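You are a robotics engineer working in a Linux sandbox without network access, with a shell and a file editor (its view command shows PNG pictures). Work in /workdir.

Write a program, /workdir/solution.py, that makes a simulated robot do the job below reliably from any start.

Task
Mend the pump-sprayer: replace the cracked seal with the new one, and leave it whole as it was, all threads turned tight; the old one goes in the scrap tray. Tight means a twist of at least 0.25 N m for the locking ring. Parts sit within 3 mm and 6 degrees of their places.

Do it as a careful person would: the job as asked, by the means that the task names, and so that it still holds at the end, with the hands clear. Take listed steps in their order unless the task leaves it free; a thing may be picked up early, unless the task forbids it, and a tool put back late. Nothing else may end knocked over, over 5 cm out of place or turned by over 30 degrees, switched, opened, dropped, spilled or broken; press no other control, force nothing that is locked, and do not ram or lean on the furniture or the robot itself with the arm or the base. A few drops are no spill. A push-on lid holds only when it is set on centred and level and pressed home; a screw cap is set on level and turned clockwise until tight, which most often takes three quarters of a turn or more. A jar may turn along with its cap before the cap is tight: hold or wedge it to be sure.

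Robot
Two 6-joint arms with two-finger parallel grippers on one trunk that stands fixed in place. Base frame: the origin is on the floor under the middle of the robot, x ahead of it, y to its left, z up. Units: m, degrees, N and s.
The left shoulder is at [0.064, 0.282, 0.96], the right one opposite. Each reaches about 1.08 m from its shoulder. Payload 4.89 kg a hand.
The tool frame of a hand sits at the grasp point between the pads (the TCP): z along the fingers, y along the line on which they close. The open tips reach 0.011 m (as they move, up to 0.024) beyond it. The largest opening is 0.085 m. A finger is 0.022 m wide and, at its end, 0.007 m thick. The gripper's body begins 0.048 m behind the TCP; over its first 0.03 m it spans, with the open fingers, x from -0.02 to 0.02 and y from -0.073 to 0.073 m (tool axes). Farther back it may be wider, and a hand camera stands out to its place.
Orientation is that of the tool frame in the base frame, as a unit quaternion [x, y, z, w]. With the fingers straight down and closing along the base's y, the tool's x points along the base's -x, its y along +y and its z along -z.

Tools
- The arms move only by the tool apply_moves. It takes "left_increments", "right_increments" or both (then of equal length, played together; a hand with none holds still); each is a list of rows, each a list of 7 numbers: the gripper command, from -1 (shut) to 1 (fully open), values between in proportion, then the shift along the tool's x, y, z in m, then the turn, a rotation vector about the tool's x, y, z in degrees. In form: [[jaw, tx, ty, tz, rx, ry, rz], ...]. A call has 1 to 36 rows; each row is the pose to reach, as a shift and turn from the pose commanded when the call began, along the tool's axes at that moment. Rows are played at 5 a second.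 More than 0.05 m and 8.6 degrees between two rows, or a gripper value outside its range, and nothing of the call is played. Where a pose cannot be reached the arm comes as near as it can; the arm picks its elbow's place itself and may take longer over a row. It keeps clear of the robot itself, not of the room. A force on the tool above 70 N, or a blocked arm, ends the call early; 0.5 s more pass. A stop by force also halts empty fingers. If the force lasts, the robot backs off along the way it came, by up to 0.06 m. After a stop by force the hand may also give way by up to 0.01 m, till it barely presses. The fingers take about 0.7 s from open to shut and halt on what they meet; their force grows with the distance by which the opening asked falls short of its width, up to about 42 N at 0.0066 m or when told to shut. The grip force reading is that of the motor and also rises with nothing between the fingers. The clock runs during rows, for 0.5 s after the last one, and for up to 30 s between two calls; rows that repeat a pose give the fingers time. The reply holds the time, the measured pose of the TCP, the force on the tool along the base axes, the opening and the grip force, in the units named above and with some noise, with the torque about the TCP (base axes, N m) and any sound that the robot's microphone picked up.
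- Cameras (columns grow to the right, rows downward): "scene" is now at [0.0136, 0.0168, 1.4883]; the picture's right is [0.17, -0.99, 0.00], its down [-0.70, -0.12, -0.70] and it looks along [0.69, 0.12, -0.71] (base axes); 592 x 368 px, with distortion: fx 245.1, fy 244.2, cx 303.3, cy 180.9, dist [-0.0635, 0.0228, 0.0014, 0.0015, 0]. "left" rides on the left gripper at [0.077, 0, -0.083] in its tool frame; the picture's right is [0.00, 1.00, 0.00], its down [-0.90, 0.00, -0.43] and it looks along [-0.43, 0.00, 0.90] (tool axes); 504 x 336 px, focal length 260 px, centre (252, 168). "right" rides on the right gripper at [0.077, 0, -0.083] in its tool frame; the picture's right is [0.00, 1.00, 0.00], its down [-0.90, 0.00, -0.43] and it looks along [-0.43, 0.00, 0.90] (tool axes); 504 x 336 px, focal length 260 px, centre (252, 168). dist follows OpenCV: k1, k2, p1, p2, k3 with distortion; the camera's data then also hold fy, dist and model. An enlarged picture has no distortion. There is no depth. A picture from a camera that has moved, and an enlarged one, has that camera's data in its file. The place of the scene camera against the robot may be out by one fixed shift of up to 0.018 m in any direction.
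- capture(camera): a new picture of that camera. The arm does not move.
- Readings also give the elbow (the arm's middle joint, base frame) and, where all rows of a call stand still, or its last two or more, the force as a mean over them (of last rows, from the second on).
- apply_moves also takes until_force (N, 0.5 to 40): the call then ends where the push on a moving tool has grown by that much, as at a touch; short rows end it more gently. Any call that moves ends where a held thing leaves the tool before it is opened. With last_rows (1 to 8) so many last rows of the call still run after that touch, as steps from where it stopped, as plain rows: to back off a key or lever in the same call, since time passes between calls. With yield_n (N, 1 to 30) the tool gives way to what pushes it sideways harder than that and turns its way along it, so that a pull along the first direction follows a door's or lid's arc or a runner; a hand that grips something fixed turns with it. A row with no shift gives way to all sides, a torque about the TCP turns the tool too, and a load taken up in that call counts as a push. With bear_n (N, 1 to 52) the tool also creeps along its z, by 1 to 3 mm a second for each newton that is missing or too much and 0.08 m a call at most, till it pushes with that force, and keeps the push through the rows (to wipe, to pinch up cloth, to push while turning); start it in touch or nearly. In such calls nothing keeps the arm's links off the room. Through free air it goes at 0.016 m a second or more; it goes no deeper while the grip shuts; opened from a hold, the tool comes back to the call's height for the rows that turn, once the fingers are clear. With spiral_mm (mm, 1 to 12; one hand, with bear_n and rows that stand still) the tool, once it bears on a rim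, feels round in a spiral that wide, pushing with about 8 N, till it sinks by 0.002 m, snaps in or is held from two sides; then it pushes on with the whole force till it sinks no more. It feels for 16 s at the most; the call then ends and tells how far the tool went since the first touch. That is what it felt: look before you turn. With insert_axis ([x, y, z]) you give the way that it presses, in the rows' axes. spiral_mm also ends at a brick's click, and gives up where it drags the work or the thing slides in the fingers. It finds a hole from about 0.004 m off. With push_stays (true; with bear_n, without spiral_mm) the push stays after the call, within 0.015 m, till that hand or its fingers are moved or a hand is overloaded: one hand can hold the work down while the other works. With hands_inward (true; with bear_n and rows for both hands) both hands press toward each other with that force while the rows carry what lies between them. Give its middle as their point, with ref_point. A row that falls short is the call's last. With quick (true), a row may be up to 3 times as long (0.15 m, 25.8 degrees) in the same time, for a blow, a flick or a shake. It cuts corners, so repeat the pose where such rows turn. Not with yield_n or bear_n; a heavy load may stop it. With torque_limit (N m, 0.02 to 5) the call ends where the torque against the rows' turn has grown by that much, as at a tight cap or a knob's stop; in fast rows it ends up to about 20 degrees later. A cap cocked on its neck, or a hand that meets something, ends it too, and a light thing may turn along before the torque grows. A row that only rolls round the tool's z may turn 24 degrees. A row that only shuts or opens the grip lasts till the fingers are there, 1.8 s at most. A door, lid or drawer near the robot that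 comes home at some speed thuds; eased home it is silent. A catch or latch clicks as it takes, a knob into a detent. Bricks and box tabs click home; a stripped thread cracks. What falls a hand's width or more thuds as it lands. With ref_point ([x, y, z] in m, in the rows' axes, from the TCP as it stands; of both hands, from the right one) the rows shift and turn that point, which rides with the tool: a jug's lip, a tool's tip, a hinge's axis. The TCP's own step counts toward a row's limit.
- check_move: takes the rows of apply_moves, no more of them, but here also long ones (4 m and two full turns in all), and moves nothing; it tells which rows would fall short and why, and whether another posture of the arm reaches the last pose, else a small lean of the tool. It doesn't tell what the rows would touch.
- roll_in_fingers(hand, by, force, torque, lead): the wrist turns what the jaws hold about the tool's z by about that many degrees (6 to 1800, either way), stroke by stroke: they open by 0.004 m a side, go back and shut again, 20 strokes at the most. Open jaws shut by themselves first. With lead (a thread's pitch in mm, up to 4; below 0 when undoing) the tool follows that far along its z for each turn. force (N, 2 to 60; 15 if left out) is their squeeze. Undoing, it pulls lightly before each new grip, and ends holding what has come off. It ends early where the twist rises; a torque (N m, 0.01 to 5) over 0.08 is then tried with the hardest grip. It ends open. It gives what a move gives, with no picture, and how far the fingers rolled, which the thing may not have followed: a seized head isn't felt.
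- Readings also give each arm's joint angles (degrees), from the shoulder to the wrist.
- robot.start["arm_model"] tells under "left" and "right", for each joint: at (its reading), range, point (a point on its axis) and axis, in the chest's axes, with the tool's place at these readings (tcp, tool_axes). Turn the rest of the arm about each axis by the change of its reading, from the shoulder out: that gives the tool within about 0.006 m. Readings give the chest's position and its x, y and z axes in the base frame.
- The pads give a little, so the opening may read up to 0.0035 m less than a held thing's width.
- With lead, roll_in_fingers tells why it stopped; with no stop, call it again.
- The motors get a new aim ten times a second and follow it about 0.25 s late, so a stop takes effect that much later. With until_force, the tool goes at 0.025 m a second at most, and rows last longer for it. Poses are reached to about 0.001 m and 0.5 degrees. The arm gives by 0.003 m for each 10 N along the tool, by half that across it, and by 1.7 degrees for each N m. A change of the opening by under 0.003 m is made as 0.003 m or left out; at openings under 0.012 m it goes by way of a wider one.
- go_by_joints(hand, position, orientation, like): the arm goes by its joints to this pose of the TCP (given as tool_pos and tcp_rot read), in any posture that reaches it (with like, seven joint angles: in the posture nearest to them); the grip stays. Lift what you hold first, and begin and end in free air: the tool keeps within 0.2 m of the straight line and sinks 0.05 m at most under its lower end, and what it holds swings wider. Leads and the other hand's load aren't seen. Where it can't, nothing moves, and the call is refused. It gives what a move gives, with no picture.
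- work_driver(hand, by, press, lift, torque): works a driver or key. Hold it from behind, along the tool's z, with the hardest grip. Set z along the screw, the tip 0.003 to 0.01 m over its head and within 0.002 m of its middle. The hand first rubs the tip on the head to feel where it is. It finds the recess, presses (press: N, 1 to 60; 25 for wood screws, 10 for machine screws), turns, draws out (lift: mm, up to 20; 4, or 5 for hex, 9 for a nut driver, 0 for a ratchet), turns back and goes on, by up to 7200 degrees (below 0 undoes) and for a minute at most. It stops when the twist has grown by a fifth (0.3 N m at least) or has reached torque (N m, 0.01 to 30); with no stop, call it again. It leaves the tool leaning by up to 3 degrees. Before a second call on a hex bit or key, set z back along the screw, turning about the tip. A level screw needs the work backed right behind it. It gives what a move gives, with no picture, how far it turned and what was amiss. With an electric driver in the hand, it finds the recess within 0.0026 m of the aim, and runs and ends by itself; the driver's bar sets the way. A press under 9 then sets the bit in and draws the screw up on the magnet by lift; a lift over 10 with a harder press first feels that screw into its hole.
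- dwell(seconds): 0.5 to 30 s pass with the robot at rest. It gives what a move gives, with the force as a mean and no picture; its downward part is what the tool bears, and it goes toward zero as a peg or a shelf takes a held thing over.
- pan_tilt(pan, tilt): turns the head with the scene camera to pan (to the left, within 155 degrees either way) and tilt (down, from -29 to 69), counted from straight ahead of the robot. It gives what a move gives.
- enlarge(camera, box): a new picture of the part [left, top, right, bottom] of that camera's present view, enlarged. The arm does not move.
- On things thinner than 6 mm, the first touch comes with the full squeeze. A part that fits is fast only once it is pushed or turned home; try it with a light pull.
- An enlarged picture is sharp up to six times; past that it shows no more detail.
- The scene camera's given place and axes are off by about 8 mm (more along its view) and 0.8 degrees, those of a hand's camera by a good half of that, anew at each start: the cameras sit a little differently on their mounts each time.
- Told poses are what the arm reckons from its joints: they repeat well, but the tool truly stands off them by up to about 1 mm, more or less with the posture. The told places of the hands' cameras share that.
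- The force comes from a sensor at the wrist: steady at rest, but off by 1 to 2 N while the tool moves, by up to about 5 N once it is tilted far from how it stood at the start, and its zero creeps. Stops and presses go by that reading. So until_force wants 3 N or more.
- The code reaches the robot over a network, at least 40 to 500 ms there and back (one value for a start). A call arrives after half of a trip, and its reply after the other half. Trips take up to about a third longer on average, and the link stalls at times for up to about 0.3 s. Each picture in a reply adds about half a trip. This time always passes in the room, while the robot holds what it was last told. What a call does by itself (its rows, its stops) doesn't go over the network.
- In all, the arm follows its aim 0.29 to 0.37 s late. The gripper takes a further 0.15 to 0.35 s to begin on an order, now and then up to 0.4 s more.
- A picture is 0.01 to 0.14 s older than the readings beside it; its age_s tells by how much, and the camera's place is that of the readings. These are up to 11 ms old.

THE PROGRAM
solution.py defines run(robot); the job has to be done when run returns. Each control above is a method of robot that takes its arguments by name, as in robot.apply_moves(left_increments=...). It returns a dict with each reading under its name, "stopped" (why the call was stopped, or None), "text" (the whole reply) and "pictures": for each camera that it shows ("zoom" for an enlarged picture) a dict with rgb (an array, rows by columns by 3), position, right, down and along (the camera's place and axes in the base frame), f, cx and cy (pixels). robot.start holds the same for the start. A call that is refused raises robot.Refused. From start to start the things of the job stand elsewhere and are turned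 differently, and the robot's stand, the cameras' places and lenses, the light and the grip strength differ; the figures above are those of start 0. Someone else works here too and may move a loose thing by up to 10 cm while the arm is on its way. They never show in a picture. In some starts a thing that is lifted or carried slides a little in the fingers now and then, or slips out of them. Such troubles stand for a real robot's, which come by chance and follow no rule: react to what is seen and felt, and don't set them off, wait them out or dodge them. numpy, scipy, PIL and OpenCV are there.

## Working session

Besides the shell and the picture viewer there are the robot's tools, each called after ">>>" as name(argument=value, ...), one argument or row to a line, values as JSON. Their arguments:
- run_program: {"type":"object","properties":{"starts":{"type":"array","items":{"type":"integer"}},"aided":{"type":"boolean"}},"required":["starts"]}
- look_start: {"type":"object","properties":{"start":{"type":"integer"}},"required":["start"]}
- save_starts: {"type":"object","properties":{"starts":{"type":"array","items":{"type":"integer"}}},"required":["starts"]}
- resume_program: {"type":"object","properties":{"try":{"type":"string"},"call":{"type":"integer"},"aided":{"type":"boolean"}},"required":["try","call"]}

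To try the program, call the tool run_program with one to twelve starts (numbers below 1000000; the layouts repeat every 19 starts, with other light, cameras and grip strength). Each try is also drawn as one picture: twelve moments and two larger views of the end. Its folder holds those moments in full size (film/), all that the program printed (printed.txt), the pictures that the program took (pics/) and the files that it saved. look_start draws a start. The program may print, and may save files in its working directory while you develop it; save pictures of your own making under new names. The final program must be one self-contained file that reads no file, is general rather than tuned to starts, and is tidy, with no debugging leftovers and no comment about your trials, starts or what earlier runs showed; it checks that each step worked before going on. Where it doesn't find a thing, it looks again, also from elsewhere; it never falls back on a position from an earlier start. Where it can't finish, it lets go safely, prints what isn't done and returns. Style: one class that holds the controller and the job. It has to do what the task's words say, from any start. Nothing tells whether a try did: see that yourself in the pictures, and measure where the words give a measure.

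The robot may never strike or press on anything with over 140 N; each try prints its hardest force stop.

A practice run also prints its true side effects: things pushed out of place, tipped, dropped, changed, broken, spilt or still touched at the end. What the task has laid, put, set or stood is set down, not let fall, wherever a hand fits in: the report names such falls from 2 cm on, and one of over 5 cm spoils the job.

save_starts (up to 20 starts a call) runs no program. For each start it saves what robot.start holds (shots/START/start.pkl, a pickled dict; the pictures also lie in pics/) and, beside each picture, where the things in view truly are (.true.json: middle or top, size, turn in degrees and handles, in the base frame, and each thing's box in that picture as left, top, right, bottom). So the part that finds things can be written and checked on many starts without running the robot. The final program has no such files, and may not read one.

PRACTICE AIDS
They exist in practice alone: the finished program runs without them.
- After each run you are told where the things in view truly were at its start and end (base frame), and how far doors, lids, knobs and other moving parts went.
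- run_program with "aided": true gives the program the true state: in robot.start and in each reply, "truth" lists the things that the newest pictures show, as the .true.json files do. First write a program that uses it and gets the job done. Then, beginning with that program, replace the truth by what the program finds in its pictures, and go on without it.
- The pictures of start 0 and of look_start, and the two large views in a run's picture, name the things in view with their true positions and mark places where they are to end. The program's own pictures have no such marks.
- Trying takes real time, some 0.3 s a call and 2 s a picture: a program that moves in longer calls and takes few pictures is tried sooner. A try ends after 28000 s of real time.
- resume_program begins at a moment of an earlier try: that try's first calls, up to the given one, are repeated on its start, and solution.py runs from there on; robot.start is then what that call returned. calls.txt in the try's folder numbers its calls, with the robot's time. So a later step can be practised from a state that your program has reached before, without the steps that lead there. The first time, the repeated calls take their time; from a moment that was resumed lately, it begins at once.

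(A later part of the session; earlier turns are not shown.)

View /workdir/tmp/sceneA.png

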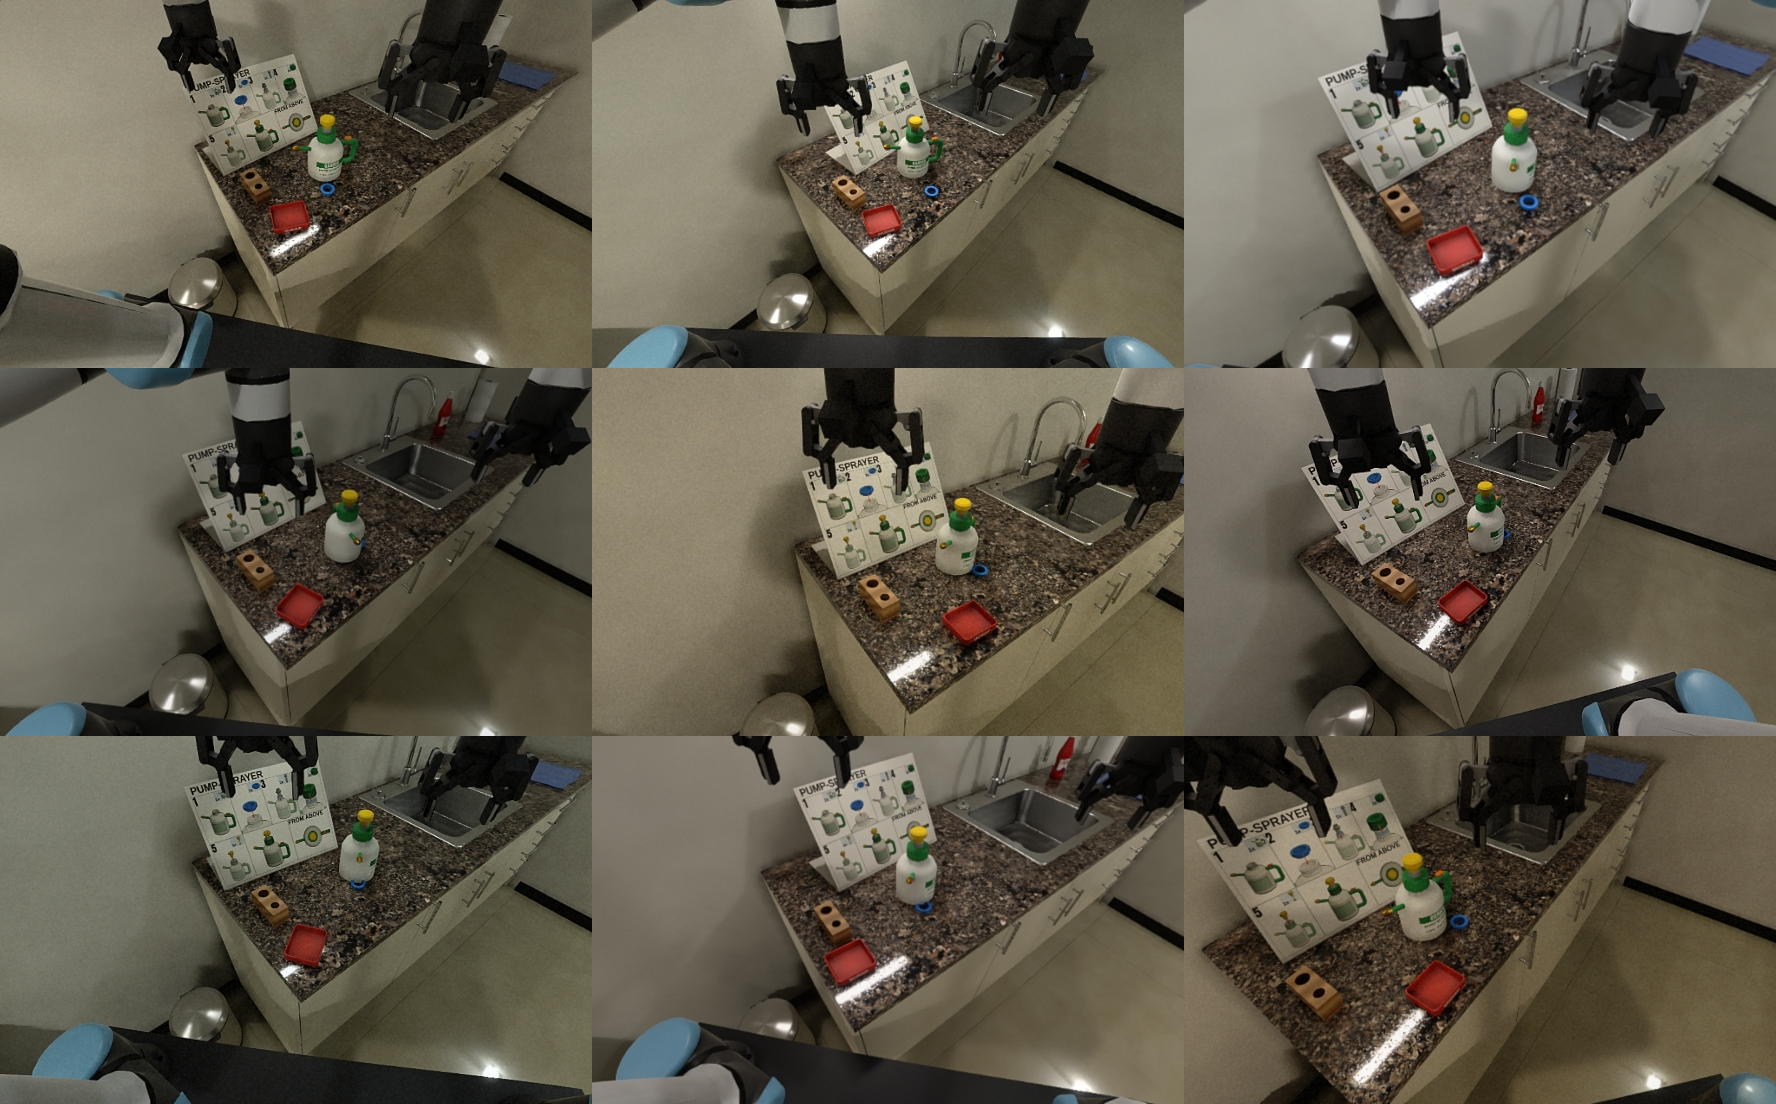

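View /workdir/tmp/sceneB.png

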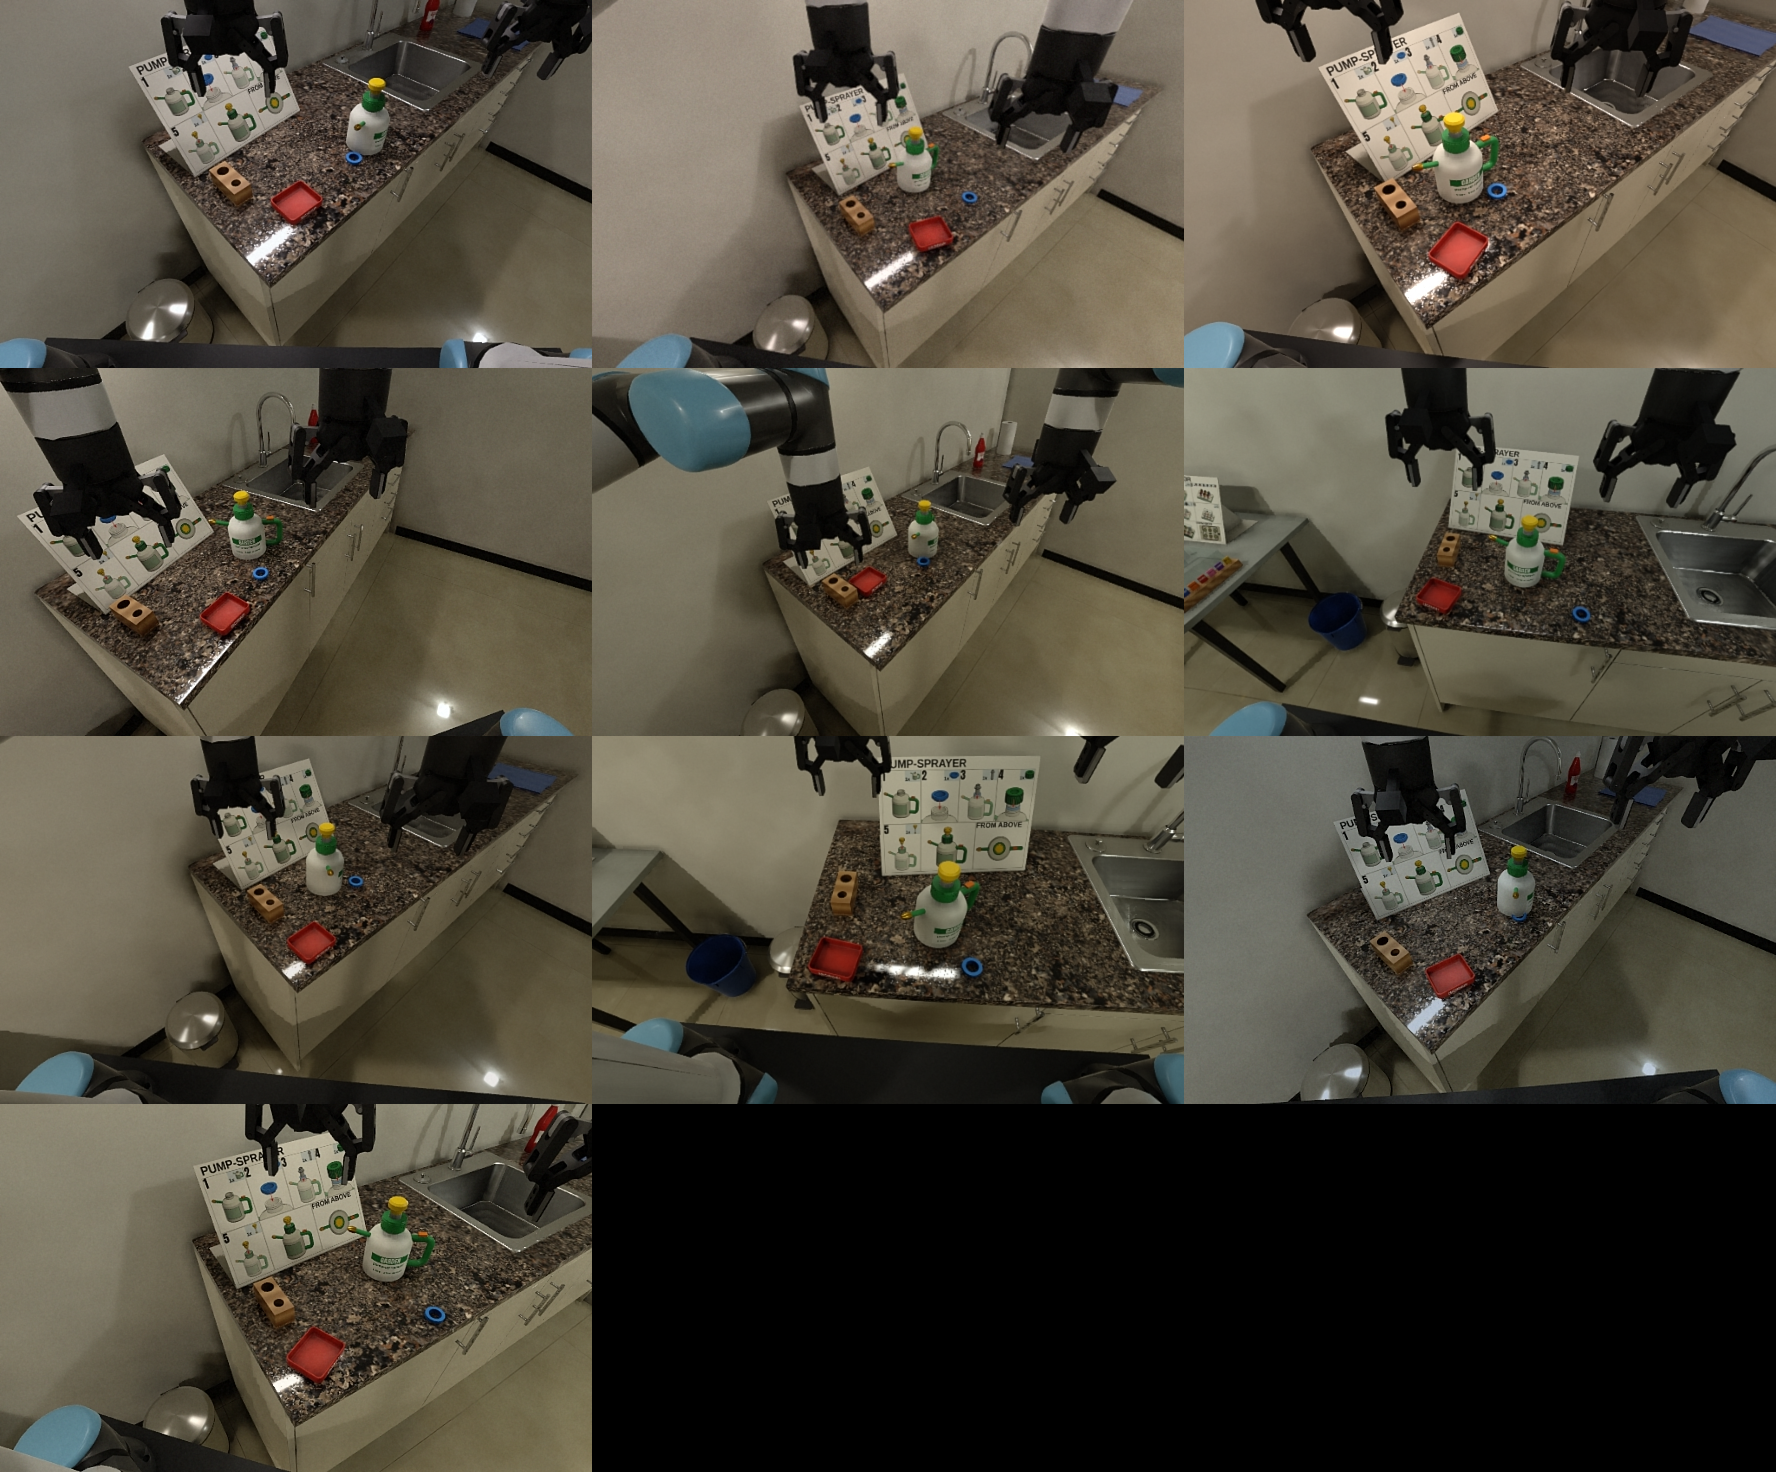

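```bash
cd /workdir; cat > solution.py <<'EOF'
import numpy as np
def run(robot):
    print([m for m in dir(robot) if not m.startswith('_')])
    r=robot.apply_moves(left_increments=[[1,0,0.04*i,0,0,0,0] for i in range(1,6)])
    print(r['text'])
    print(r.keys(), r['pictures'].keys())
    for box in ([280,15,455,145],[285,30,370,87],[360,30,450,87],[285,83,370,143],[360,83,450,143],[300,115,400,220],[330,120,385,175],[355,210,405,250],[225,125,285,185],[210,195,280,250]):
        r=robot.enlarge(camera='scene',box=box)
        p=r['pictures']['zoom']
        print(box,{a:(b if a!='rgb' else b.shape) for a,b in p.items()}, r.get('clock'))
    print(r['text'])
    print(r.keys())
EOF
```

```text
(no output)
```

>>> run_program(
  starts=[16],
  aided=true,
)

```text
start 16: the program ran to its end; ended at 5 s after 11 calls; force stops 0; side effects: none; picture: runs/002_start16/film.png
truly, at the start (base frame, m): pump sprayer tank middle [0.401, -0.058, 0.985], turned -53.0 degrees; new seal middle [0.298, -0.131, 0.917], turned 95.0 degrees; pump barrel middle [0.399, -0.055, 1.036], turned -53.0 degrees; pump plunger middle [0.399, -0.055, 1.069], turned -53.0 degrees; locking ring middle [0.399, -0.055, 1.061], turned -53.0 degrees; scrap top [0.296, 0.169, 0.914], turned -100.0 degrees; parts block middle [0.483, 0.18, 0.935], turned -90.0 degrees; scrap tray middle [0.296, 0.169, 0.922], turned -100.0 degrees; leaflet middle [0.699, -0.102, 1.043], turned -82.0 degrees
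truly, at the end (base frame, m): pump sprayer tank middle [0.401, -0.058, 0.985], turned -53.0 degrees; new seal middle [0.298, -0.131, 0.917], turned 95.0 degrees; pump barrel middle [0.399, -0.055, 1.036], turned -53.0 degrees; pump plunger middle [0.399, -0.055, 1.069], turned -53.0 degrees; locking ring middle [0.399, -0.055, 1.061], turned -53.0 degrees; scrap top [0.296, 0.169, 0.914], turned -100.0 degrees; parts block middle [0.483, 0.18, 0.935], turned -90.0 degrees; scrap tray middle [0.296, 0.169, 0.922], turned -100.0 degrees
0.791 ]), 'f': 1752.4, 'cx': 142.3, 'cy': 967.0, 'age_s': 0.041, 'rgb': (373, 592, 3)} None
[360, 30, 450, 87] {'position': array([0.0061, 0.0059, 1.4766]), 'right': array([ 0.0641, -0.9979,  0.    ]), 'down': array([-0.7894, -0.0507, -0.6118]), 'along': array([ 0.6105,  0.0392, -0.791 ]), 'f': 1712.4, 'cx': -339.5, 'cy': 954.5, 'age_s': 0.04, 'rgb': (373, 592, 3)} None
[285, 83, 370, 143] {'position': array([0.0061, 0.0059, 1.4766]), 'right': array([ 0.0641, -0.9979,  0.    ]), 'down': array([-0.7894, -0.0507, -0.6118]), 'along': array([ 0.6105,  0.0392, -0.791 ]), 'f': 1707.5, 'cx': 147.3, 'cy': 605.1, 'age_s': 0.049, 'rgb': (373, 592, 3)} None
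[360, 83, 450, 143] {'position': array([0.0061, 0.0059, 1.4766]), 'right': array([ 0.0641, -0.9979,  0.    ]), 'down': array([-0.7894, -0.0507, -0.6118]), 'along': array([ 0.6105,  0.0392, -0.791 ]), 'f': 1678.8, 'cx': -322.4, 'cy': 601.7, 'age_s': 0.02, 'rgb': (373, 592, 3)} None
[300, 115, 400, 220] {'position': array([0.0061, 0.0059, 1.4766]), 'right': array([ 0.0641, -0.9979,  0.    ]), 'down': array([-0.7894, -0.0507, -0.6118]), 'along': array([ 0.6105,  0.0392, -0.791 ]), 'f': 984.7, 'cx': 130.4, 'cy': 234.8, 'age_s': 0.039, 'rgb': (373, 592, 3)} None
[330, 120, 385, 175] {'position': array([0.0061, 0.0059, 1.4766]), 'right': array([ 0.0641, -0.9979,  0.    ]), 'down': array([-0.7894, -0.0507, -0.6118]), 'along': array([ 0.6105,  0.0392, -0.791 ]), 'f': 1878.6, 'cx': -68.9, 'cy': 412.9, 'age_s': 0.018, 'rgb': (373, 592, 3)} None
[355, 210, 405, 250] {'position': array([0.0061, 0.0059, 1.4766]), 'right': array([ 0.0641, -0.9979,  0.    ]), 'down': array([-0.7894, -0.0507, -0.6118]), 'along': array([ 0.6105,  0.0392, -0.791 ]), 'f': 2570.4, 'cx': -411.8, 'cy': -267.8, 'age_s': 0.016, 'rgb': (373, 592, 3)} None
[225, 125, 285, 185] {'position': array([0.0061, 0.0059, 1.4766]), 'right': array([ 0.0641, -0.9979,  0.    ]), 'down': array([-0.7894, -0.0507, -0.6118]), 'along': array([ 0.6105,  0.0392, -0.791 ]), 'f': 1724.7, 'cx': 595.1, 'cy': 347.9, 'age_s': 0.035, 'rgb': (373, 592, 3)} None
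[210, 195, 280, 250] {'position': array([0.0061, 0.0059, 1.4766]), 'right': array([ 0.0641, -0.9979,  0.    ]), 'down': array([-0.7894, -0.0507, -0.6118]), 'along': array([ 0.6105,  0.0392, -0.791 ]), 'f': 1872.7, 'cx': 688.6, 'cy': -94.4, 'age_s': 0.034, 'rgb': (373, 592, 3)} None
6.68 times; it has an f, cx and cy of its own
dict_keys(['stopped', 'text', '6.68 times; it has an f, cx and cy of its own', 'truth', 'pictures'])
```

```bash
cd /workdir; ls runs/002_start16 runs/002_start16/pics; head -40 runs/002_start16/printed.txt | cut -c1-600; cat runs/002_start16/calls.txt | cut -c1-200; cat > sheet.py <<'EOF'
import sys, cv2, numpy as np
def sheet(ims,cols,labels=None):
    h=max(i.shape[0] for i in ims); w=max(i.shape[1] for i in ims)
    out=[]
    for k,i in enumerate(ims):
        o=np.zeros((h,w,3),np.uint8); o[:i.shape[0],:i.shape[1]]=i
        if labels: cv2.putText(o,labels[k],(3,14),0,0.5,(0,255,255),1)
        out.append(o)
    while len(out)%cols: out.append(np.zeros_like(out[0]))
    return np.vstack([np.hstack(out[i:i+cols]) for i in range(0,len(out),cols)])
if __name__=='__main__':
    out,cols,scale=sys.argv[1],int(sys.argv[2]),float(sys.argv[3])
    fs=sys.argv[4:]
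    ims=[cv2.resize(cv2.imread(f),None,fx=scale,fy=scale,interpolation=cv2.INTER_AREA if scale<1 else cv2.INTER_CUBIC) for f in fs]
    cv2.imwrite(out,sheet(ims,cols,[f.split('/')[-1] if len(set(f.rsplit('/',1)[0] for f in fs))==1 else f.replace('runs/','').replace('pics/','') for f in fs]))
EOF
python3 sheet.py tmp/a.png 3 1 runs/002_start16/pics/*zoom*.png
```

```text
runs/002_start16:
calls.txt
film
film.png
pics
printed.txt
solution.py

runs/002_start16/pics:
000_left.json
000_left.png
000_right.json
000_right.png
000_scene.json
000_scene.png
002_zoom.json
002_zoom.png
003_zoom.json
003_zoom.png
004_zoom.json
004_zoom.png
005_zoom.json
005_zoom.png
006_zoom.json
006_zoom.png
007_zoom.json
007_zoom.png
008_zoom.json
008_zoom.png
009_zoom.json
009_zoom.png
010_zoom.json
010_zoom.png
011_zoom.json
011_zoom.png
['Refused', 'start']
clock: 1.8
left_tool_pos: [0.4555, 0.3328, 1.234]
left_tcp_rot: [-0.001, 1.0, -0.002, 0.001]
left_contact_force: [-0.1, -0.2, -0.7]
left_ft_torque: [0.01, -0.04, 0.0]
left_gripper_width: 0.0851
left_finger_force: 0.0
left_joint angles: [-7.0, -13.2, 0.0, 88.1, 75.0, 89.7, -7.0]
left_elbow: [-0.0349, 0.401, 1.3741]
right_tool_pos: [0.3259, -0.2104, 1.3387]
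right_tcp_rot: [0.0, 1.0, 0.0, 0.0]
right_contact_force: [-0.1, -0.3, 0.2]
right_ft_torque: [0.05, -0.02, -0.01]
right_gripper_width: 0.0851
right_finger_force: 0.1
right_joint angles: [14.9, -16.2, 0.0, 73.4, 57.2, 90.0, 14.9]
right_elbow: [-0.056, -0.444, 1.368]
left joints allow a turn about the tool's z of: [160.0, -180.0]
chest position: [-0.0002, 0.0001, 0.96]
chest axes: [[1.0, 0.0001, -0.0001], [-0.0001, 1.0, 0.0], [0.0001, 0.0, 1.0]]
head pan, tilt: [3.7, 52.3]
dict_keys(['stopped', 'text', 'clock', 'left_tool_pos', 'left_tcp_rot', 'left_contact_force', 'left_ft_torque', 'left_gripper_width', 'left_finger_force', 'left_joint angles', 'left_elbow', 'right_tool_pos', 'right_tcp_rot', 'right_contact_force', 'right_ft_torque', 'right_gripper_width', 'right_finger_force', 'right_joint angles', 'right_elbow', "left joints allow a turn about the tool's z of", 'chest position', 'chest axes', 'head pan, tilt', 'truth', 'pictures']) dict_keys([])
[280, 15, 455, 145] {'position': array([0.0061, 0.0058, 1.4766]), 'right': array([ 6.410e-02, -9.979e-01, -1.000e-04]), 'down': array([-0.7894, -0.0507, -0.6118]), 'along': array([ 0.6105,  0.0393, -0.791 ]), 'f': 768.0, 'cx': 114.4, 'cy': 472.0, 'age_s': 0.032, 'rgb': (373, 592, 3)} None
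[285, 30, 370, 87] {'position': array([0.0061, 0.0059, 1.4766]), 'right': array([ 0.0641, -0.9979,  0.    ]), 'down': array([-0.7894, -0.0507, -0.6118]), 'along': array([ 0.6105,  0.0392, -0.791 ]), 'f': 1752.4, 'cx': 142.3, 'cy': 967.0, 'age_s': 0.041, 'rgb': (373, 592, 3)} None
[360, 30, 450, 87] {'position': array([0.0061, 0.0059, 1.4766]), 'right': array([ 0.0641, -0.9979,  0.    ]), 'down': array([-0.7894, -0.0507, -0.6118]), 'along': array([ 0.6105,  0.0392, -0.791 ]), 'f': 1712.4, 'cx': -339.5, 'cy': 954.5, 'age_s': 0.04, 'rgb': (373, 592, 3)} None
[285, 83, 370, 143] {'position': array([0.0061, 0.0059, 1.4766]), 'right': array([ 0.0641, -0.9979,  0.    ]), 'down': array([-0.7894, -0.0507, -0.6118]), 'along': array([ 0.6105,  0.0392, -0.791 ]), 'f': 1707.5, 'cx': 147.3, 'cy': 605.1, 'age_s': 0.049, 'rgb': (373, 592, 3)} None
[360, 83, 450, 143] {'position': array([0.0061, 0.0059, 1.4766]), 'right': array([ 0.0641, -0.9979,  0.    ]), 'down': array([-0.7894, -0.0507, -0.6118]), 'along': array([ 0.6105,  0.0392, -0.791 ]), 'f': 1678.8, 'cx': -322.4, 'cy': 601.7, 'age_s': 0.02, 'rgb': (373, 592, 3)} None
[300, 115, 400, 220] {'position': array([0.0061, 0.0059, 1.4766]), 'right': array([ 0.0641, -0.9979,  0.    ]), 'down': array([-0.7894, -0.0507, -0.6118]), 'along': array([ 0.6105,  0.0392, -0.791 ]), 'f': 984.7, 'cx': 130.4, 'cy': 234.8, 'age_s': 0.039, 'rgb': (373, 592, 3)} None
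[330, 120, 385, 175] {'position': array([0.0061, 0.0059, 1.4766]), 'right': array([ 0.0641, -0.9979,  0.    ]), 'down': array([-0.7894, -0.0507, -0.6118]), 'along': array([ 0.6105,  0.0392, -0.791 ]), 'f': 1878.6, 'cx': -68.9, 'cy': 412.9, 'age_s': 0.018, 'rgb': (373, 592, 3)} None
[355, 210, 405, 250] {'position': array([0.0061, 0.0059, 1.4766]), 'right': array([ 0.0641, -0.9979,  0.    ]), 'down': array([-0.7894, -0.0507, -0.6118]), 'along': array([ 0.6105,  0.0392, -0.791 ]), 'f': 2570.4, 'cx': -411.8, 'cy': -267.8, 'age_s': 0.016, 'rgb': (373, 592, 3)} None
[225, 125, 285, 185] {'position': array([0.0061, 0.0059, 1.4766]), 'right': array([ 0.0641, -0.9979,  0.    ]), 'down': array([-0.7894, -0.0507, -0.6118]), 'along': array([ 0.6105,  0.0392, -0.791 ]), 'f': 1724.7, 'cx': 595.1, 'cy': 347.9, 'age_s': 0.035, 'rgb': (373, 592, 3)} None
[210, 195, 280, 250] {'position': array([0.0061, 0.0059, 1.4766]), 'right': array([ 0.0641, -0.9979,  0.    ]), 'down': array([-0.7894, -0.0507, -0.6118]), 'along': array([ 0.6105,  0.0392, -0.791 ]), 'f': 1872.7, 'cx': 688.6, 'cy': -94.4, 'age_s': 0.034, 'rgb': (373, 592, 3)} None
6.68 times; it has an f, cx and cy of its own
dict_keys(['stopped', 'text', '6.68 times; it has an f, cx and cy of its own', 'truth', 'pictures'])
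1 1.8 s apply_moves
2 2.0 s enlarge
3 2.3 s enlarge
4 2.6 s enlarge
5 2.9 s enlarge
6 3.3 s enlarge
7 3.6 s enlarge
8 4.0 s enlarge
9 4.3 s enlarge
10 4.6 s enlarge
11 4.9 s enlarge
```

View /workdir/tmp/a.png

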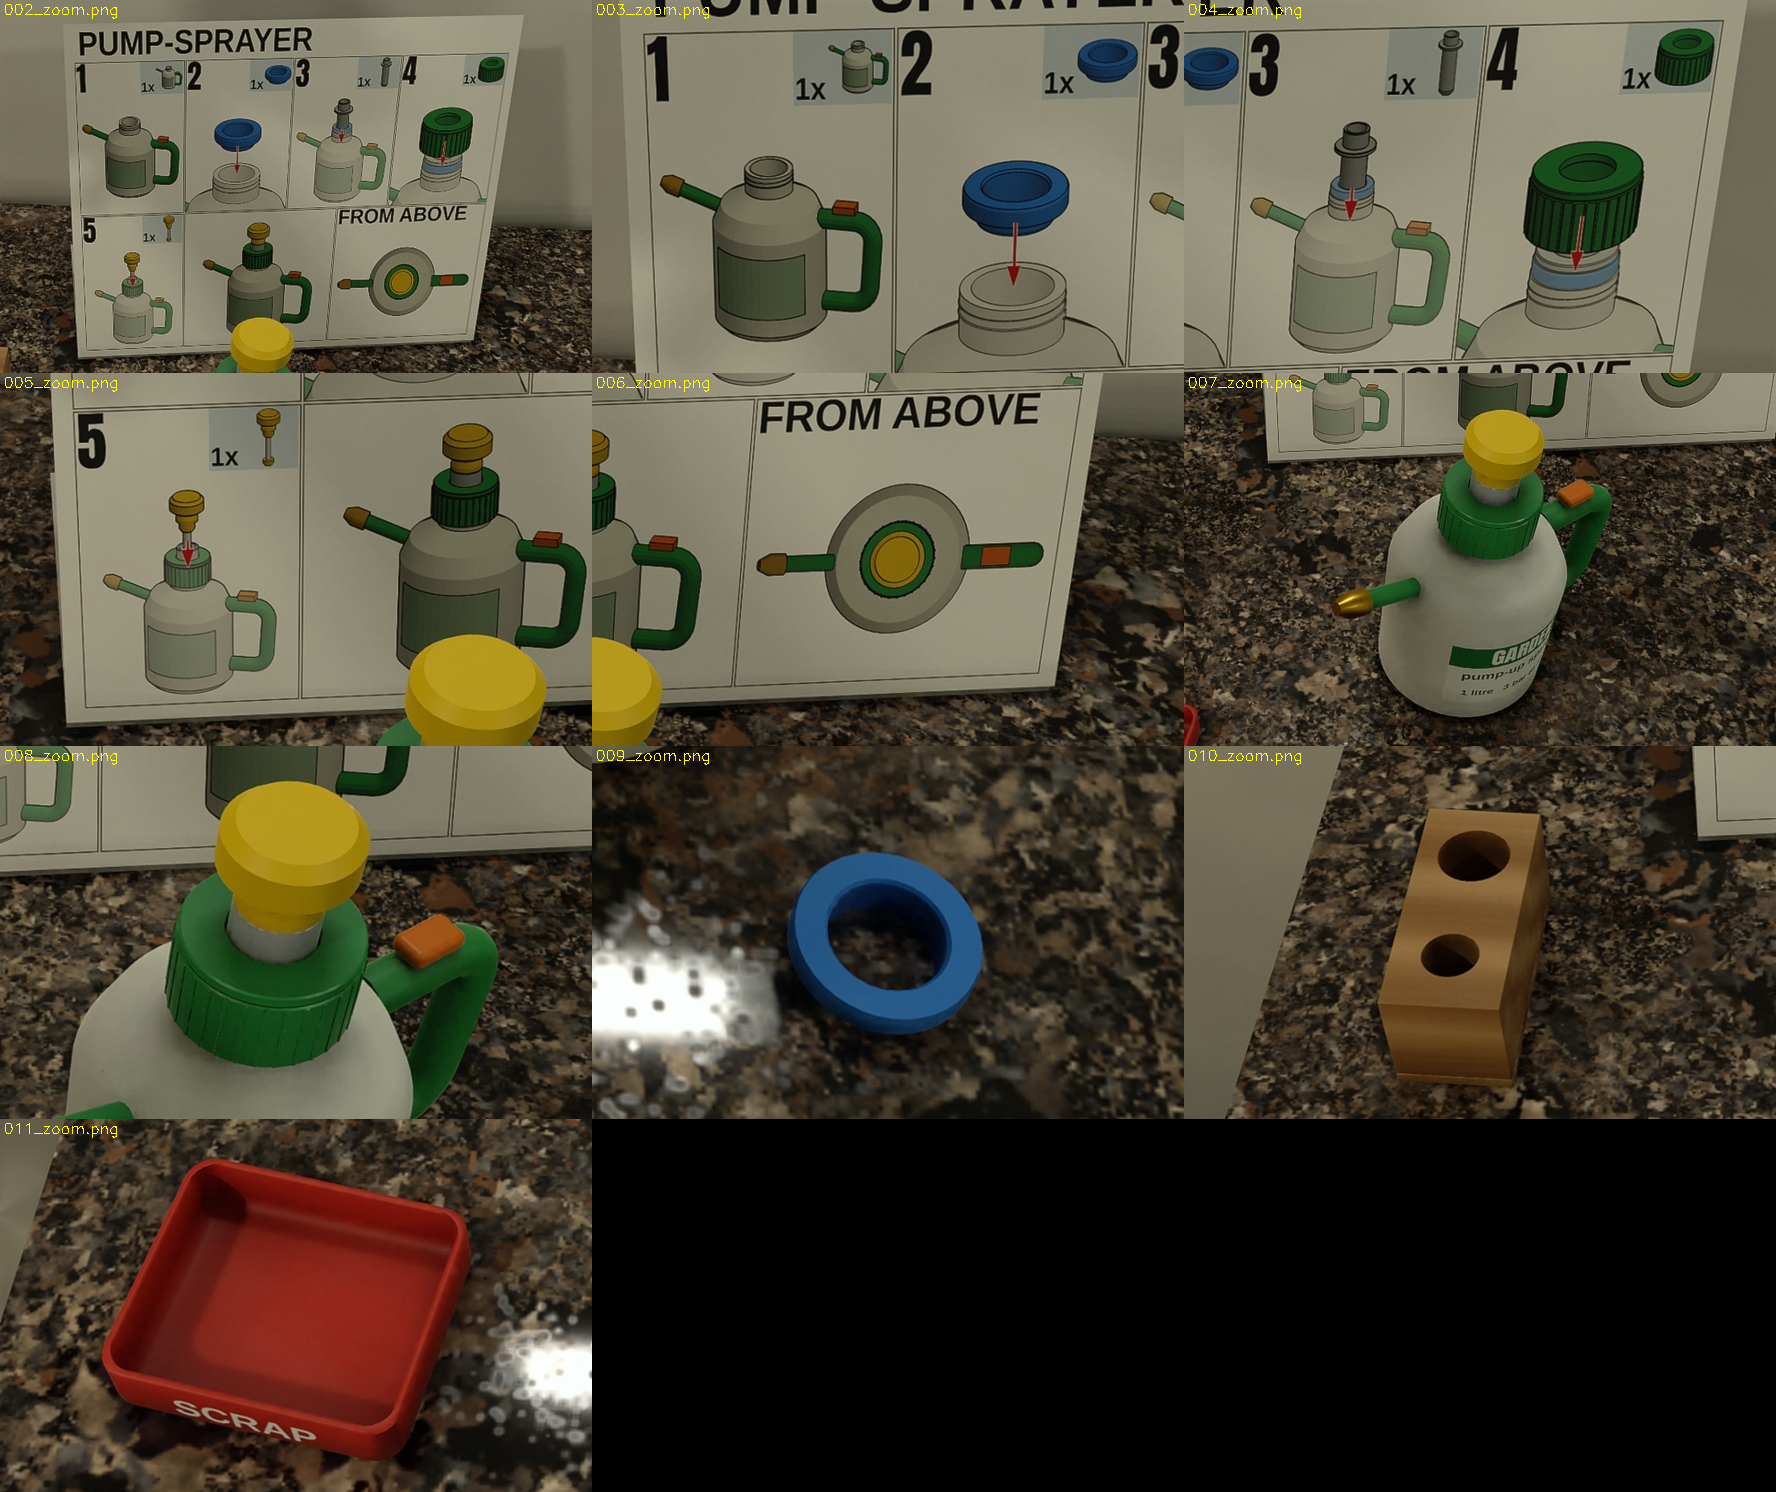

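>>> save_starts(
  starts=[19,22,24,25,26,32,36,38,41,1000,1001,1002],
)

```text
shots/19: start.pkl, pics/000_scene.true.json, pics/000_right.true.json, pics/000_left.true.json
shots/22: start.pkl, pics/000_scene.true.json, pics/000_right.true.json, pics/000_left.true.json
shots/24: start.pkl, pics/000_scene.true.json, pics/000_right.true.json, pics/000_left.true.json
shots/25: start.pkl, pics/000_scene.true.json, pics/000_right.true.json, pics/000_left.true.json
shots/26: start.pkl, pics/000_scene.true.json, pics/000_right.true.json, pics/000_left.true.json
shots/32: start.pkl, pics/000_scene.true.json, pics/000_right.true.json, pics/000_left.true.json
shots/36: start.pkl, pics/000_scene.true.json, pics/000_right.true.json, pics/000_left.true.json
shots/38: start.pkl, pics/000_scene.true.json, pics/000_right.true.json, pics/000_left.true.json
shots/41: start.pkl, pics/000_scene.true.json, pics/000_right.true.json, pics/000_left.true.json
shots/1000: start.pkl, pics/000_scene.true.json, pics/000_right.true.json, pics/000_left.true.json
shots/1001: start.pkl, pics/000_scene.true.json, pics/000_right.true.json, pics/000_left.true.json
shots/1002: start.pkl, pics/000_scene.true.json, pics/000_right.true.json, pics/000_left.true.json
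```

```bash
cd /workdir; cat > truths.py <<'EOF'
import json
def truth(s):
    t={}
    for c in ['scene','left','right']:
        for x in json.load(open(f'/workdir/shots/{s}/pics/000_{c}.true.json'))['things']: t[x['name']]=x
    return t
EOF
python3 -c "
from truths import *
import numpy as np, os
for s in sorted(map(int,os.listdir('shots')),key=lambda s:(s%19,s)):
    t=truth(s)
    r=np.array(t['locking ring']['centre'][:2]); se=np.array(t['new seal']['centre'][:2])
    b=t.get('parts block')
    out=f'{s:5d} L{s%19:2d} tank {r} yaw {t[\"pump sprayer tank\"][\"yaw\"]:5.0f} dL {np.hypot(*(r-[.06,.42])):.3f} dR {np.hypot(*(r-[.06,-.42])):.3f} seal d {np.hypot(*(se-r)):.3f} z {t[\"new seal\"][\"foot_top_z\"]}'
    if b:
        a=np.radians(b['yaw']); R=np.array([[np.cos(a),np.sin(a)],[-np.sin(a),np.cos(a)]])
        f=lambda p:np.round(R@(np.array(p[:2])-b['centre'][:2]),2)
        out+=f' | tank {f(r)} {t[\"pump sprayer tank\"][\"yaw\"]-b[\"yaw\"]:.0f} seal {f(se)} tray {f(t[\"scrap tray\"][\"centre\"])} rob {f([0,0])}'
        if 'leaflet' in t: out+=f' leaf {f(t[\"leaflet\"][\"centre\"])}'
    print(out)
"
```

```text
    0 L 0 tank [0.625 0.058] yaw   -60 dL 0.671 dR 0.740 seal d 0.092 z [0.91, 0.924] | tank [ 0.23 -0.05] -15 seal [ 0.18 -0.13] tray [ 0.03 -0.15] rob [-0.17 -0.53] leaf [0.14 0.24]
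   19 L 0 tank [0.625 0.058] yaw   -60 dL 0.671 dR 0.740 seal d 0.092 z [0.91, 0.924]
   38 L 0 tank [0.625 0.058] yaw   -60 dL 0.671 dR 0.740 seal d 0.092 z [0.91, 0.924] | tank [ 0.23 -0.05] -15 seal [ 0.18 -0.13] tray [ 0.03 -0.15] rob [-0.17 -0.53]
    1 L 1 tank [ 0.678 -0.057] yaw   -70 dL 0.781 dR 0.717 seal d 0.135 z [0.91, 0.924] | tank [ 0.25 -0.04] -25 seal [ 0.21 -0.17] tray [ 0.01 -0.15] rob [-0.27 -0.48]
    2 L 2 tank [0.655 0.006] yaw     0 dL 0.725 dR 0.732 seal d 0.098 z [0.91, 0.924] | tank [ 0.29 -0.07] 45 seal [ 0.26 -0.16] tray [ 0.04 -0.16] rob [-0.17 -0.53] leaf [0.18 0.23]
    3 L 3 tank [ 0.621 -0.055] yaw    14 dL 0.735 dR 0.669 seal d 0.057 z [0.91, 0.93] | tank [ 0.26 -0.08] 59 seal [ 0.31 -0.1 ] tray [ 0.02 -0.16] rob [-0.22 -0.48]
   22 L 3 tank [ 0.621 -0.055] yaw    14 dL 0.735 dR 0.669 seal d 0.057 z [0.91, 0.93] | tank [ 0.26 -0.08] 59 seal [ 0.31 -0.1 ] tray [ 0.02 -0.16] rob [-0.22 -0.48]
   41 L 3 tank [ 0.621 -0.055] yaw    14 dL 0.735 dR 0.669 seal d 0.057 z [0.91, 0.93] | tank [ 0.26 -0.08] 59 seal [ 0.31 -0.1 ] tray [ 0.02 -0.16] rob [-0.22 -0.48]
    4 L 4 tank [ 0.728 -0.028] yaw   -24 dL 0.804 dR 0.775 seal d 0.077 z [0.91, 0.924] | tank [0.27 0.01] 21 seal [ 0.3  -0.06] tray [ 0.14 -0.18] rob [-0.27 -0.48]
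    5 L 5 tank [ 0.628 -0.159] yaw   -36 dL 0.811 dR 0.625 seal d 0.058 z [0.911, 0.929] | tank [ 0.29 -0.1 ] 9 seal [ 0.33 -0.14] tray [ 0.06 -0.18] rob [-0.27 -0.43]
   24 L 5 tank [ 0.628 -0.159] yaw   -36 dL 0.811 dR 0.625 seal d 0.058 z [0.911, 0.929] | tank [ 0.29 -0.1 ] 9 seal [ 0.33 -0.14] tray [ 0.06 -0.18] rob [-0.27 -0.43]
    6 L 6 tank [ 0.692 -0.051] yaw    -4 dL 0.788 dR 0.732 seal d 0.062 z [0.909, 0.929] | tank [ 0.31 -0.03] 41 seal [ 0.27 -0.08] tray [ 0.   -0.16] rob [-0.22 -0.48]
   25 L 6 tank [ 0.692 -0.051] yaw    -4 dL 0.788 dR 0.732 seal d 0.062 z [0.909, 0.929] | tank [ 0.31 -0.03] 41 seal [ 0.27 -0.08] tray [ 0.   -0.16] rob [-0.22 -0.48]
    7 L 7 tank [0.599 0.063] yaw    -6 dL 0.647 dR 0.724 seal d 0.071 z [0.91, 0.925] | tank [ 0.26 -0.01] 39 seal [ 0.24 -0.08] tray [-0.02 -0.12] rob [-0.12 -0.48]
   26 L 7 tank [0.599 0.063] yaw    -6 dL 0.647 dR 0.724 seal d 0.071 z [0.91, 0.925] | tank [ 0.26 -0.01] 39 seal [ 0.24 -0.08] tray [-0.02 -0.12] rob [-0.12 -0.48]
    8 L 8 tank [0.599 0.029] yaw   -43 dL 0.666 dR 0.702 seal d 0.087 z [0.91, 0.924] | tank [ 0.28 -0.04] 2 seal [ 0.34 -0.11] tray [ 0.16 -0.19] rob [-0.12 -0.48]
    9 L 9 tank [ 0.688 -0.176] yaw   -30 dL 0.866 dR 0.674 seal d 0.083 z [0.91, 0.924] | tank [ 0.39 -0.12] 15 seal [ 0.31 -0.14] tray [ 0.08 -0.15] rob [-0.22 -0.48]
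   10 L10 tank [0.686 0.035] yaw   -41 dL 0.735 dR 0.774 seal d 0.191 z [0.91, 0.924] | tank [0.24 0.03] 4 seal [ 0.32 -0.14] tray [ 0.13 -0.17] rob [-0.22 -0.48]
   11 L11 tank [0.512 0.128] yaw   -48 dL 0.538 dR 0.710 seal d 0.091 z [0.91, 0.924] | tank [ 0.15 -0.03] -3 seal [ 0.21 -0.1 ] tray [ 0.04 -0.18] rob [-0.12 -0.48]
   12 L12 tank [ 0.777 -0.059] yaw   -97 dL 0.862 dR 0.803 seal d 0.130 z [0.91, 0.924] | tank [ 0.37 -0.08] -52 seal [ 0.29 -0.18] tray [ 0.13 -0.19] rob [-0.22 -0.58]
 1000 L12 tank [ 0.777 -0.059] yaw   -97 dL 0.862 dR 0.803 seal d 0.130 z [0.91, 0.924] | tank [ 0.37 -0.08] -52 seal [ 0.29 -0.18] tray [ 0.13 -0.19] rob [-0.22 -0.58]
   13 L13 tank [ 0.816 -0.14 ] yaw   -29 dL 0.941 dR 0.806 seal d 0.076 z [0.91, 0.924] | tank [ 0.36 -0.06] 16 seal [ 0.3 -0.1] tray [ 0.09 -0.03] rob [-0.32 -0.53]Traceback (most recent call last):
  File "<string>", line 12, in <module>
    out+=f' | tank {f(r)} {t["pump sprayer tank"]["yaw"]-b["yaw"]:.0f} seal {f(se)} tray {f(t["scrap tray"]["centre"])} rob {f([0,0])}'
                                                                                            ~^^^^^^^^^^^^^^
KeyError: 'scrap tray'
```

```bash
cd /workdir; cat > lib.py <<'EOF'
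import numpy as np, pickle
from scipy.spatial.transform import Rotation as Rot, Slerp
np.set_printoptions(precision=4, suppress=True, linewidth=200)
UP=np.array([0,0,1.0])
def hdir(a): a=np.radians(a); return np.array([np.cos(a),np.sin(a),0.0])
def ori(az,tilt=0.0):
    """camera side toward azimuth az; tilt>0 leans the fingers away from the camera side (hand behind), <0 toward it"""
    x=hdir(az); z=-UP; y=np.cross(z,x)
    return np.column_stack([x,y,z])@Rot.from_euler('y',-tilt,degrees=True).as_matrix()
class Dev:
    def __init__(s,robot):
        s.r=robot; s.last=robot.start; s.truth={}
        s.note(robot.start)
        s.cmd={h:s.pose(h) for h in('left','right')}
        s.w={h:(0.085 if s.last[h+'_finger_force']<5 and s.last[h+'_gripper_width']>0.08 else (0.0 if s.last[h+'_finger_force']>5 else s.last[h+'_gripper_width'])) for h in('left','right')}
    def note(s,r):
        if 'left_tool_pos' in r: s.last=r
        t=r.get('truth')
        if t:
            for x in (t['things'] if isinstance(t,dict) else t): s.truth[x['name']]=x
        return r
    def pose(s,h): return np.array(s.last[h+'_tool_pos'],float),Rot.from_quat(s.last[h+'_tcp_rot']).as_matrix()
    def show(s,h,tag='',extra=True):
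        r=s.last; p,R=s.pose(h)
        ex=[l for l in r['text'].split('\n') if not l.startswith(('left_','right_','chest','head pan','clock','left joints','right joints'))] if extra else ''
        print(f"{r['clock']:6.1f} {tag:14s} {h[0]} p{p} dcmd{(p-s.cmd[h][0])*1000} F{r[h+'_contact_force']} T{r[h+'_ft_torque']} w{r[h+'_gripper_width']} g{r[h+'_finger_force']} {r['stopped'] or ''} {ex or ''}")
    def rows(s,h,way,step=0.04,astep=8.0,w=None,hold=0):
        p0,R0=s.cmd[h]; rows=[]; p,R=p0,R0
        if w is not None: s.w[h]=w
        jaw=float(np.clip(s.w[h]/0.0425-1,-1,1))
        poses=[]
        for q,Q in way:
            q=p if q is None else np.array(q,float); Q=R if Q is None else Q
            rv=Rot.from_matrix(R.T@Q).as_rotvec()
            n=max(1,int(np.ceil(max(np.linalg.norm(q-p)/step,np.degrees(np.linalg.norm(rv))/astep)-1e-9)))
            for i in range(1,n+1): poses.append((p+(q-p)*i/n,R@Rot.from_rotvec(rv*i/n).as_matrix()))
            p,R=q,Q
        poses+=[poses[-1]]*hold
        return jaw,poses
    def move(s,h,p=None,R=None,w=None,step=0.04,astep=8.0,hold=0,tag=None,way=None,**kw):
        jaw,poses=s.rows(h,way or [(p,R)],step,astep,w,hold)
        while poses:
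            ch,poses=poses[:36],poses[36:]
            p0,R0=s.cmd[h]
            rows=[[jaw,*map(float,R0.T@(q-p0)),*map(float,Rot.from_matrix(R0.T@Q).as_rotvec(degrees=True))] for q,Q in ch]
            r=s.note(s.r.apply_moves(**{h+'_increments':rows},**kw))
            s.cmd[h]=ch[-1]
            if r['stopped'] or kw.get('bear_n') or kw.get('yield_n'):
                if tag: s.show(h,tag); tag=None
                s.cmd[h]=s.pose(h); 
                if r['stopped']: break
        if tag: s.show(h,tag)
        return r
    def rel(s,h,d,**kw): return s.move(h,s.cmd[h][0]+np.array(d),**kw)
    def grip(s,h,w,tag=None): return s.move(h,w=w,hold=2,tag=tag)
    def cap(s,c): return s.note(s.r.capture(camera=c))['pictures'][c]
    def zoom(s,c,pic,P,size):
        d=np.array(P)-pic['position']; z=d@pic['along']
        u=pic['cx']+pic['f']*(d@pic['right'])/z; v=pic['cy']+pic['f']*(d@pic['down'])/z; r=pic['f']*size/2/z
        H,W=pic['rgb'].shape[:2]
        box=[int(max(0,u-1.5*r)),int(max(0,v-r)),int(min(W,u+1.5*r)),int(min(H,v+r))]
        return s.note(s.r.enlarge(camera=c,box=box))['pictures']['zoom']
    def T(s,n): return np.array(s.truth[n].get('centre',s.truth[n].get('top')),float)
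EOF
cat > e1.py <<'EOF'
def run(robot):
    d=Dev(robot)
    print(type(robot.start['truth']))
    c=d.T('locking ring'); yaw=d.truth['pump sprayer tank']['yaw']
    ax=np.array([c[0],c[1],0])
    # side view with the right camera
    a=yaw-90
    d.move('right',ax+hdir(a)*0.17+UP*1.25,ori(a,0),tag='r')
    d.move('right',ax+hdir(a)*0.20+UP*1.05,ori(a,50),tag='r')
    p=d.cap('right'); d.zoom('right',p,ax+UP*1.02,0.22); d.zoom('right',p,ax+UP*1.08,0.09); d.zoom('right',p,ax+hdir(yaw)*0.085+UP*0.98,0.12)
    d.move('left',ax+UP*1.2,ori(150),tag='l')
    d.cap('left')
    d.move('left',ax+UP*1.12,tag='l',hold=2)
    d.grip('left',0.036,'grip')
    d.cap('left'); d.zoom('right',p,ax+UP*1.11,0.12)
    for i in range(10):
        d.rel('left',[0,0,0.002 if i<5 else 0.01],hold=3,tag='up')
    d.zoom('right',p,ax+UP*1.09,0.2)
    print(d.truth)
EOF
cat lib.py e1.py > solution.py
```

```text
(no output)
```

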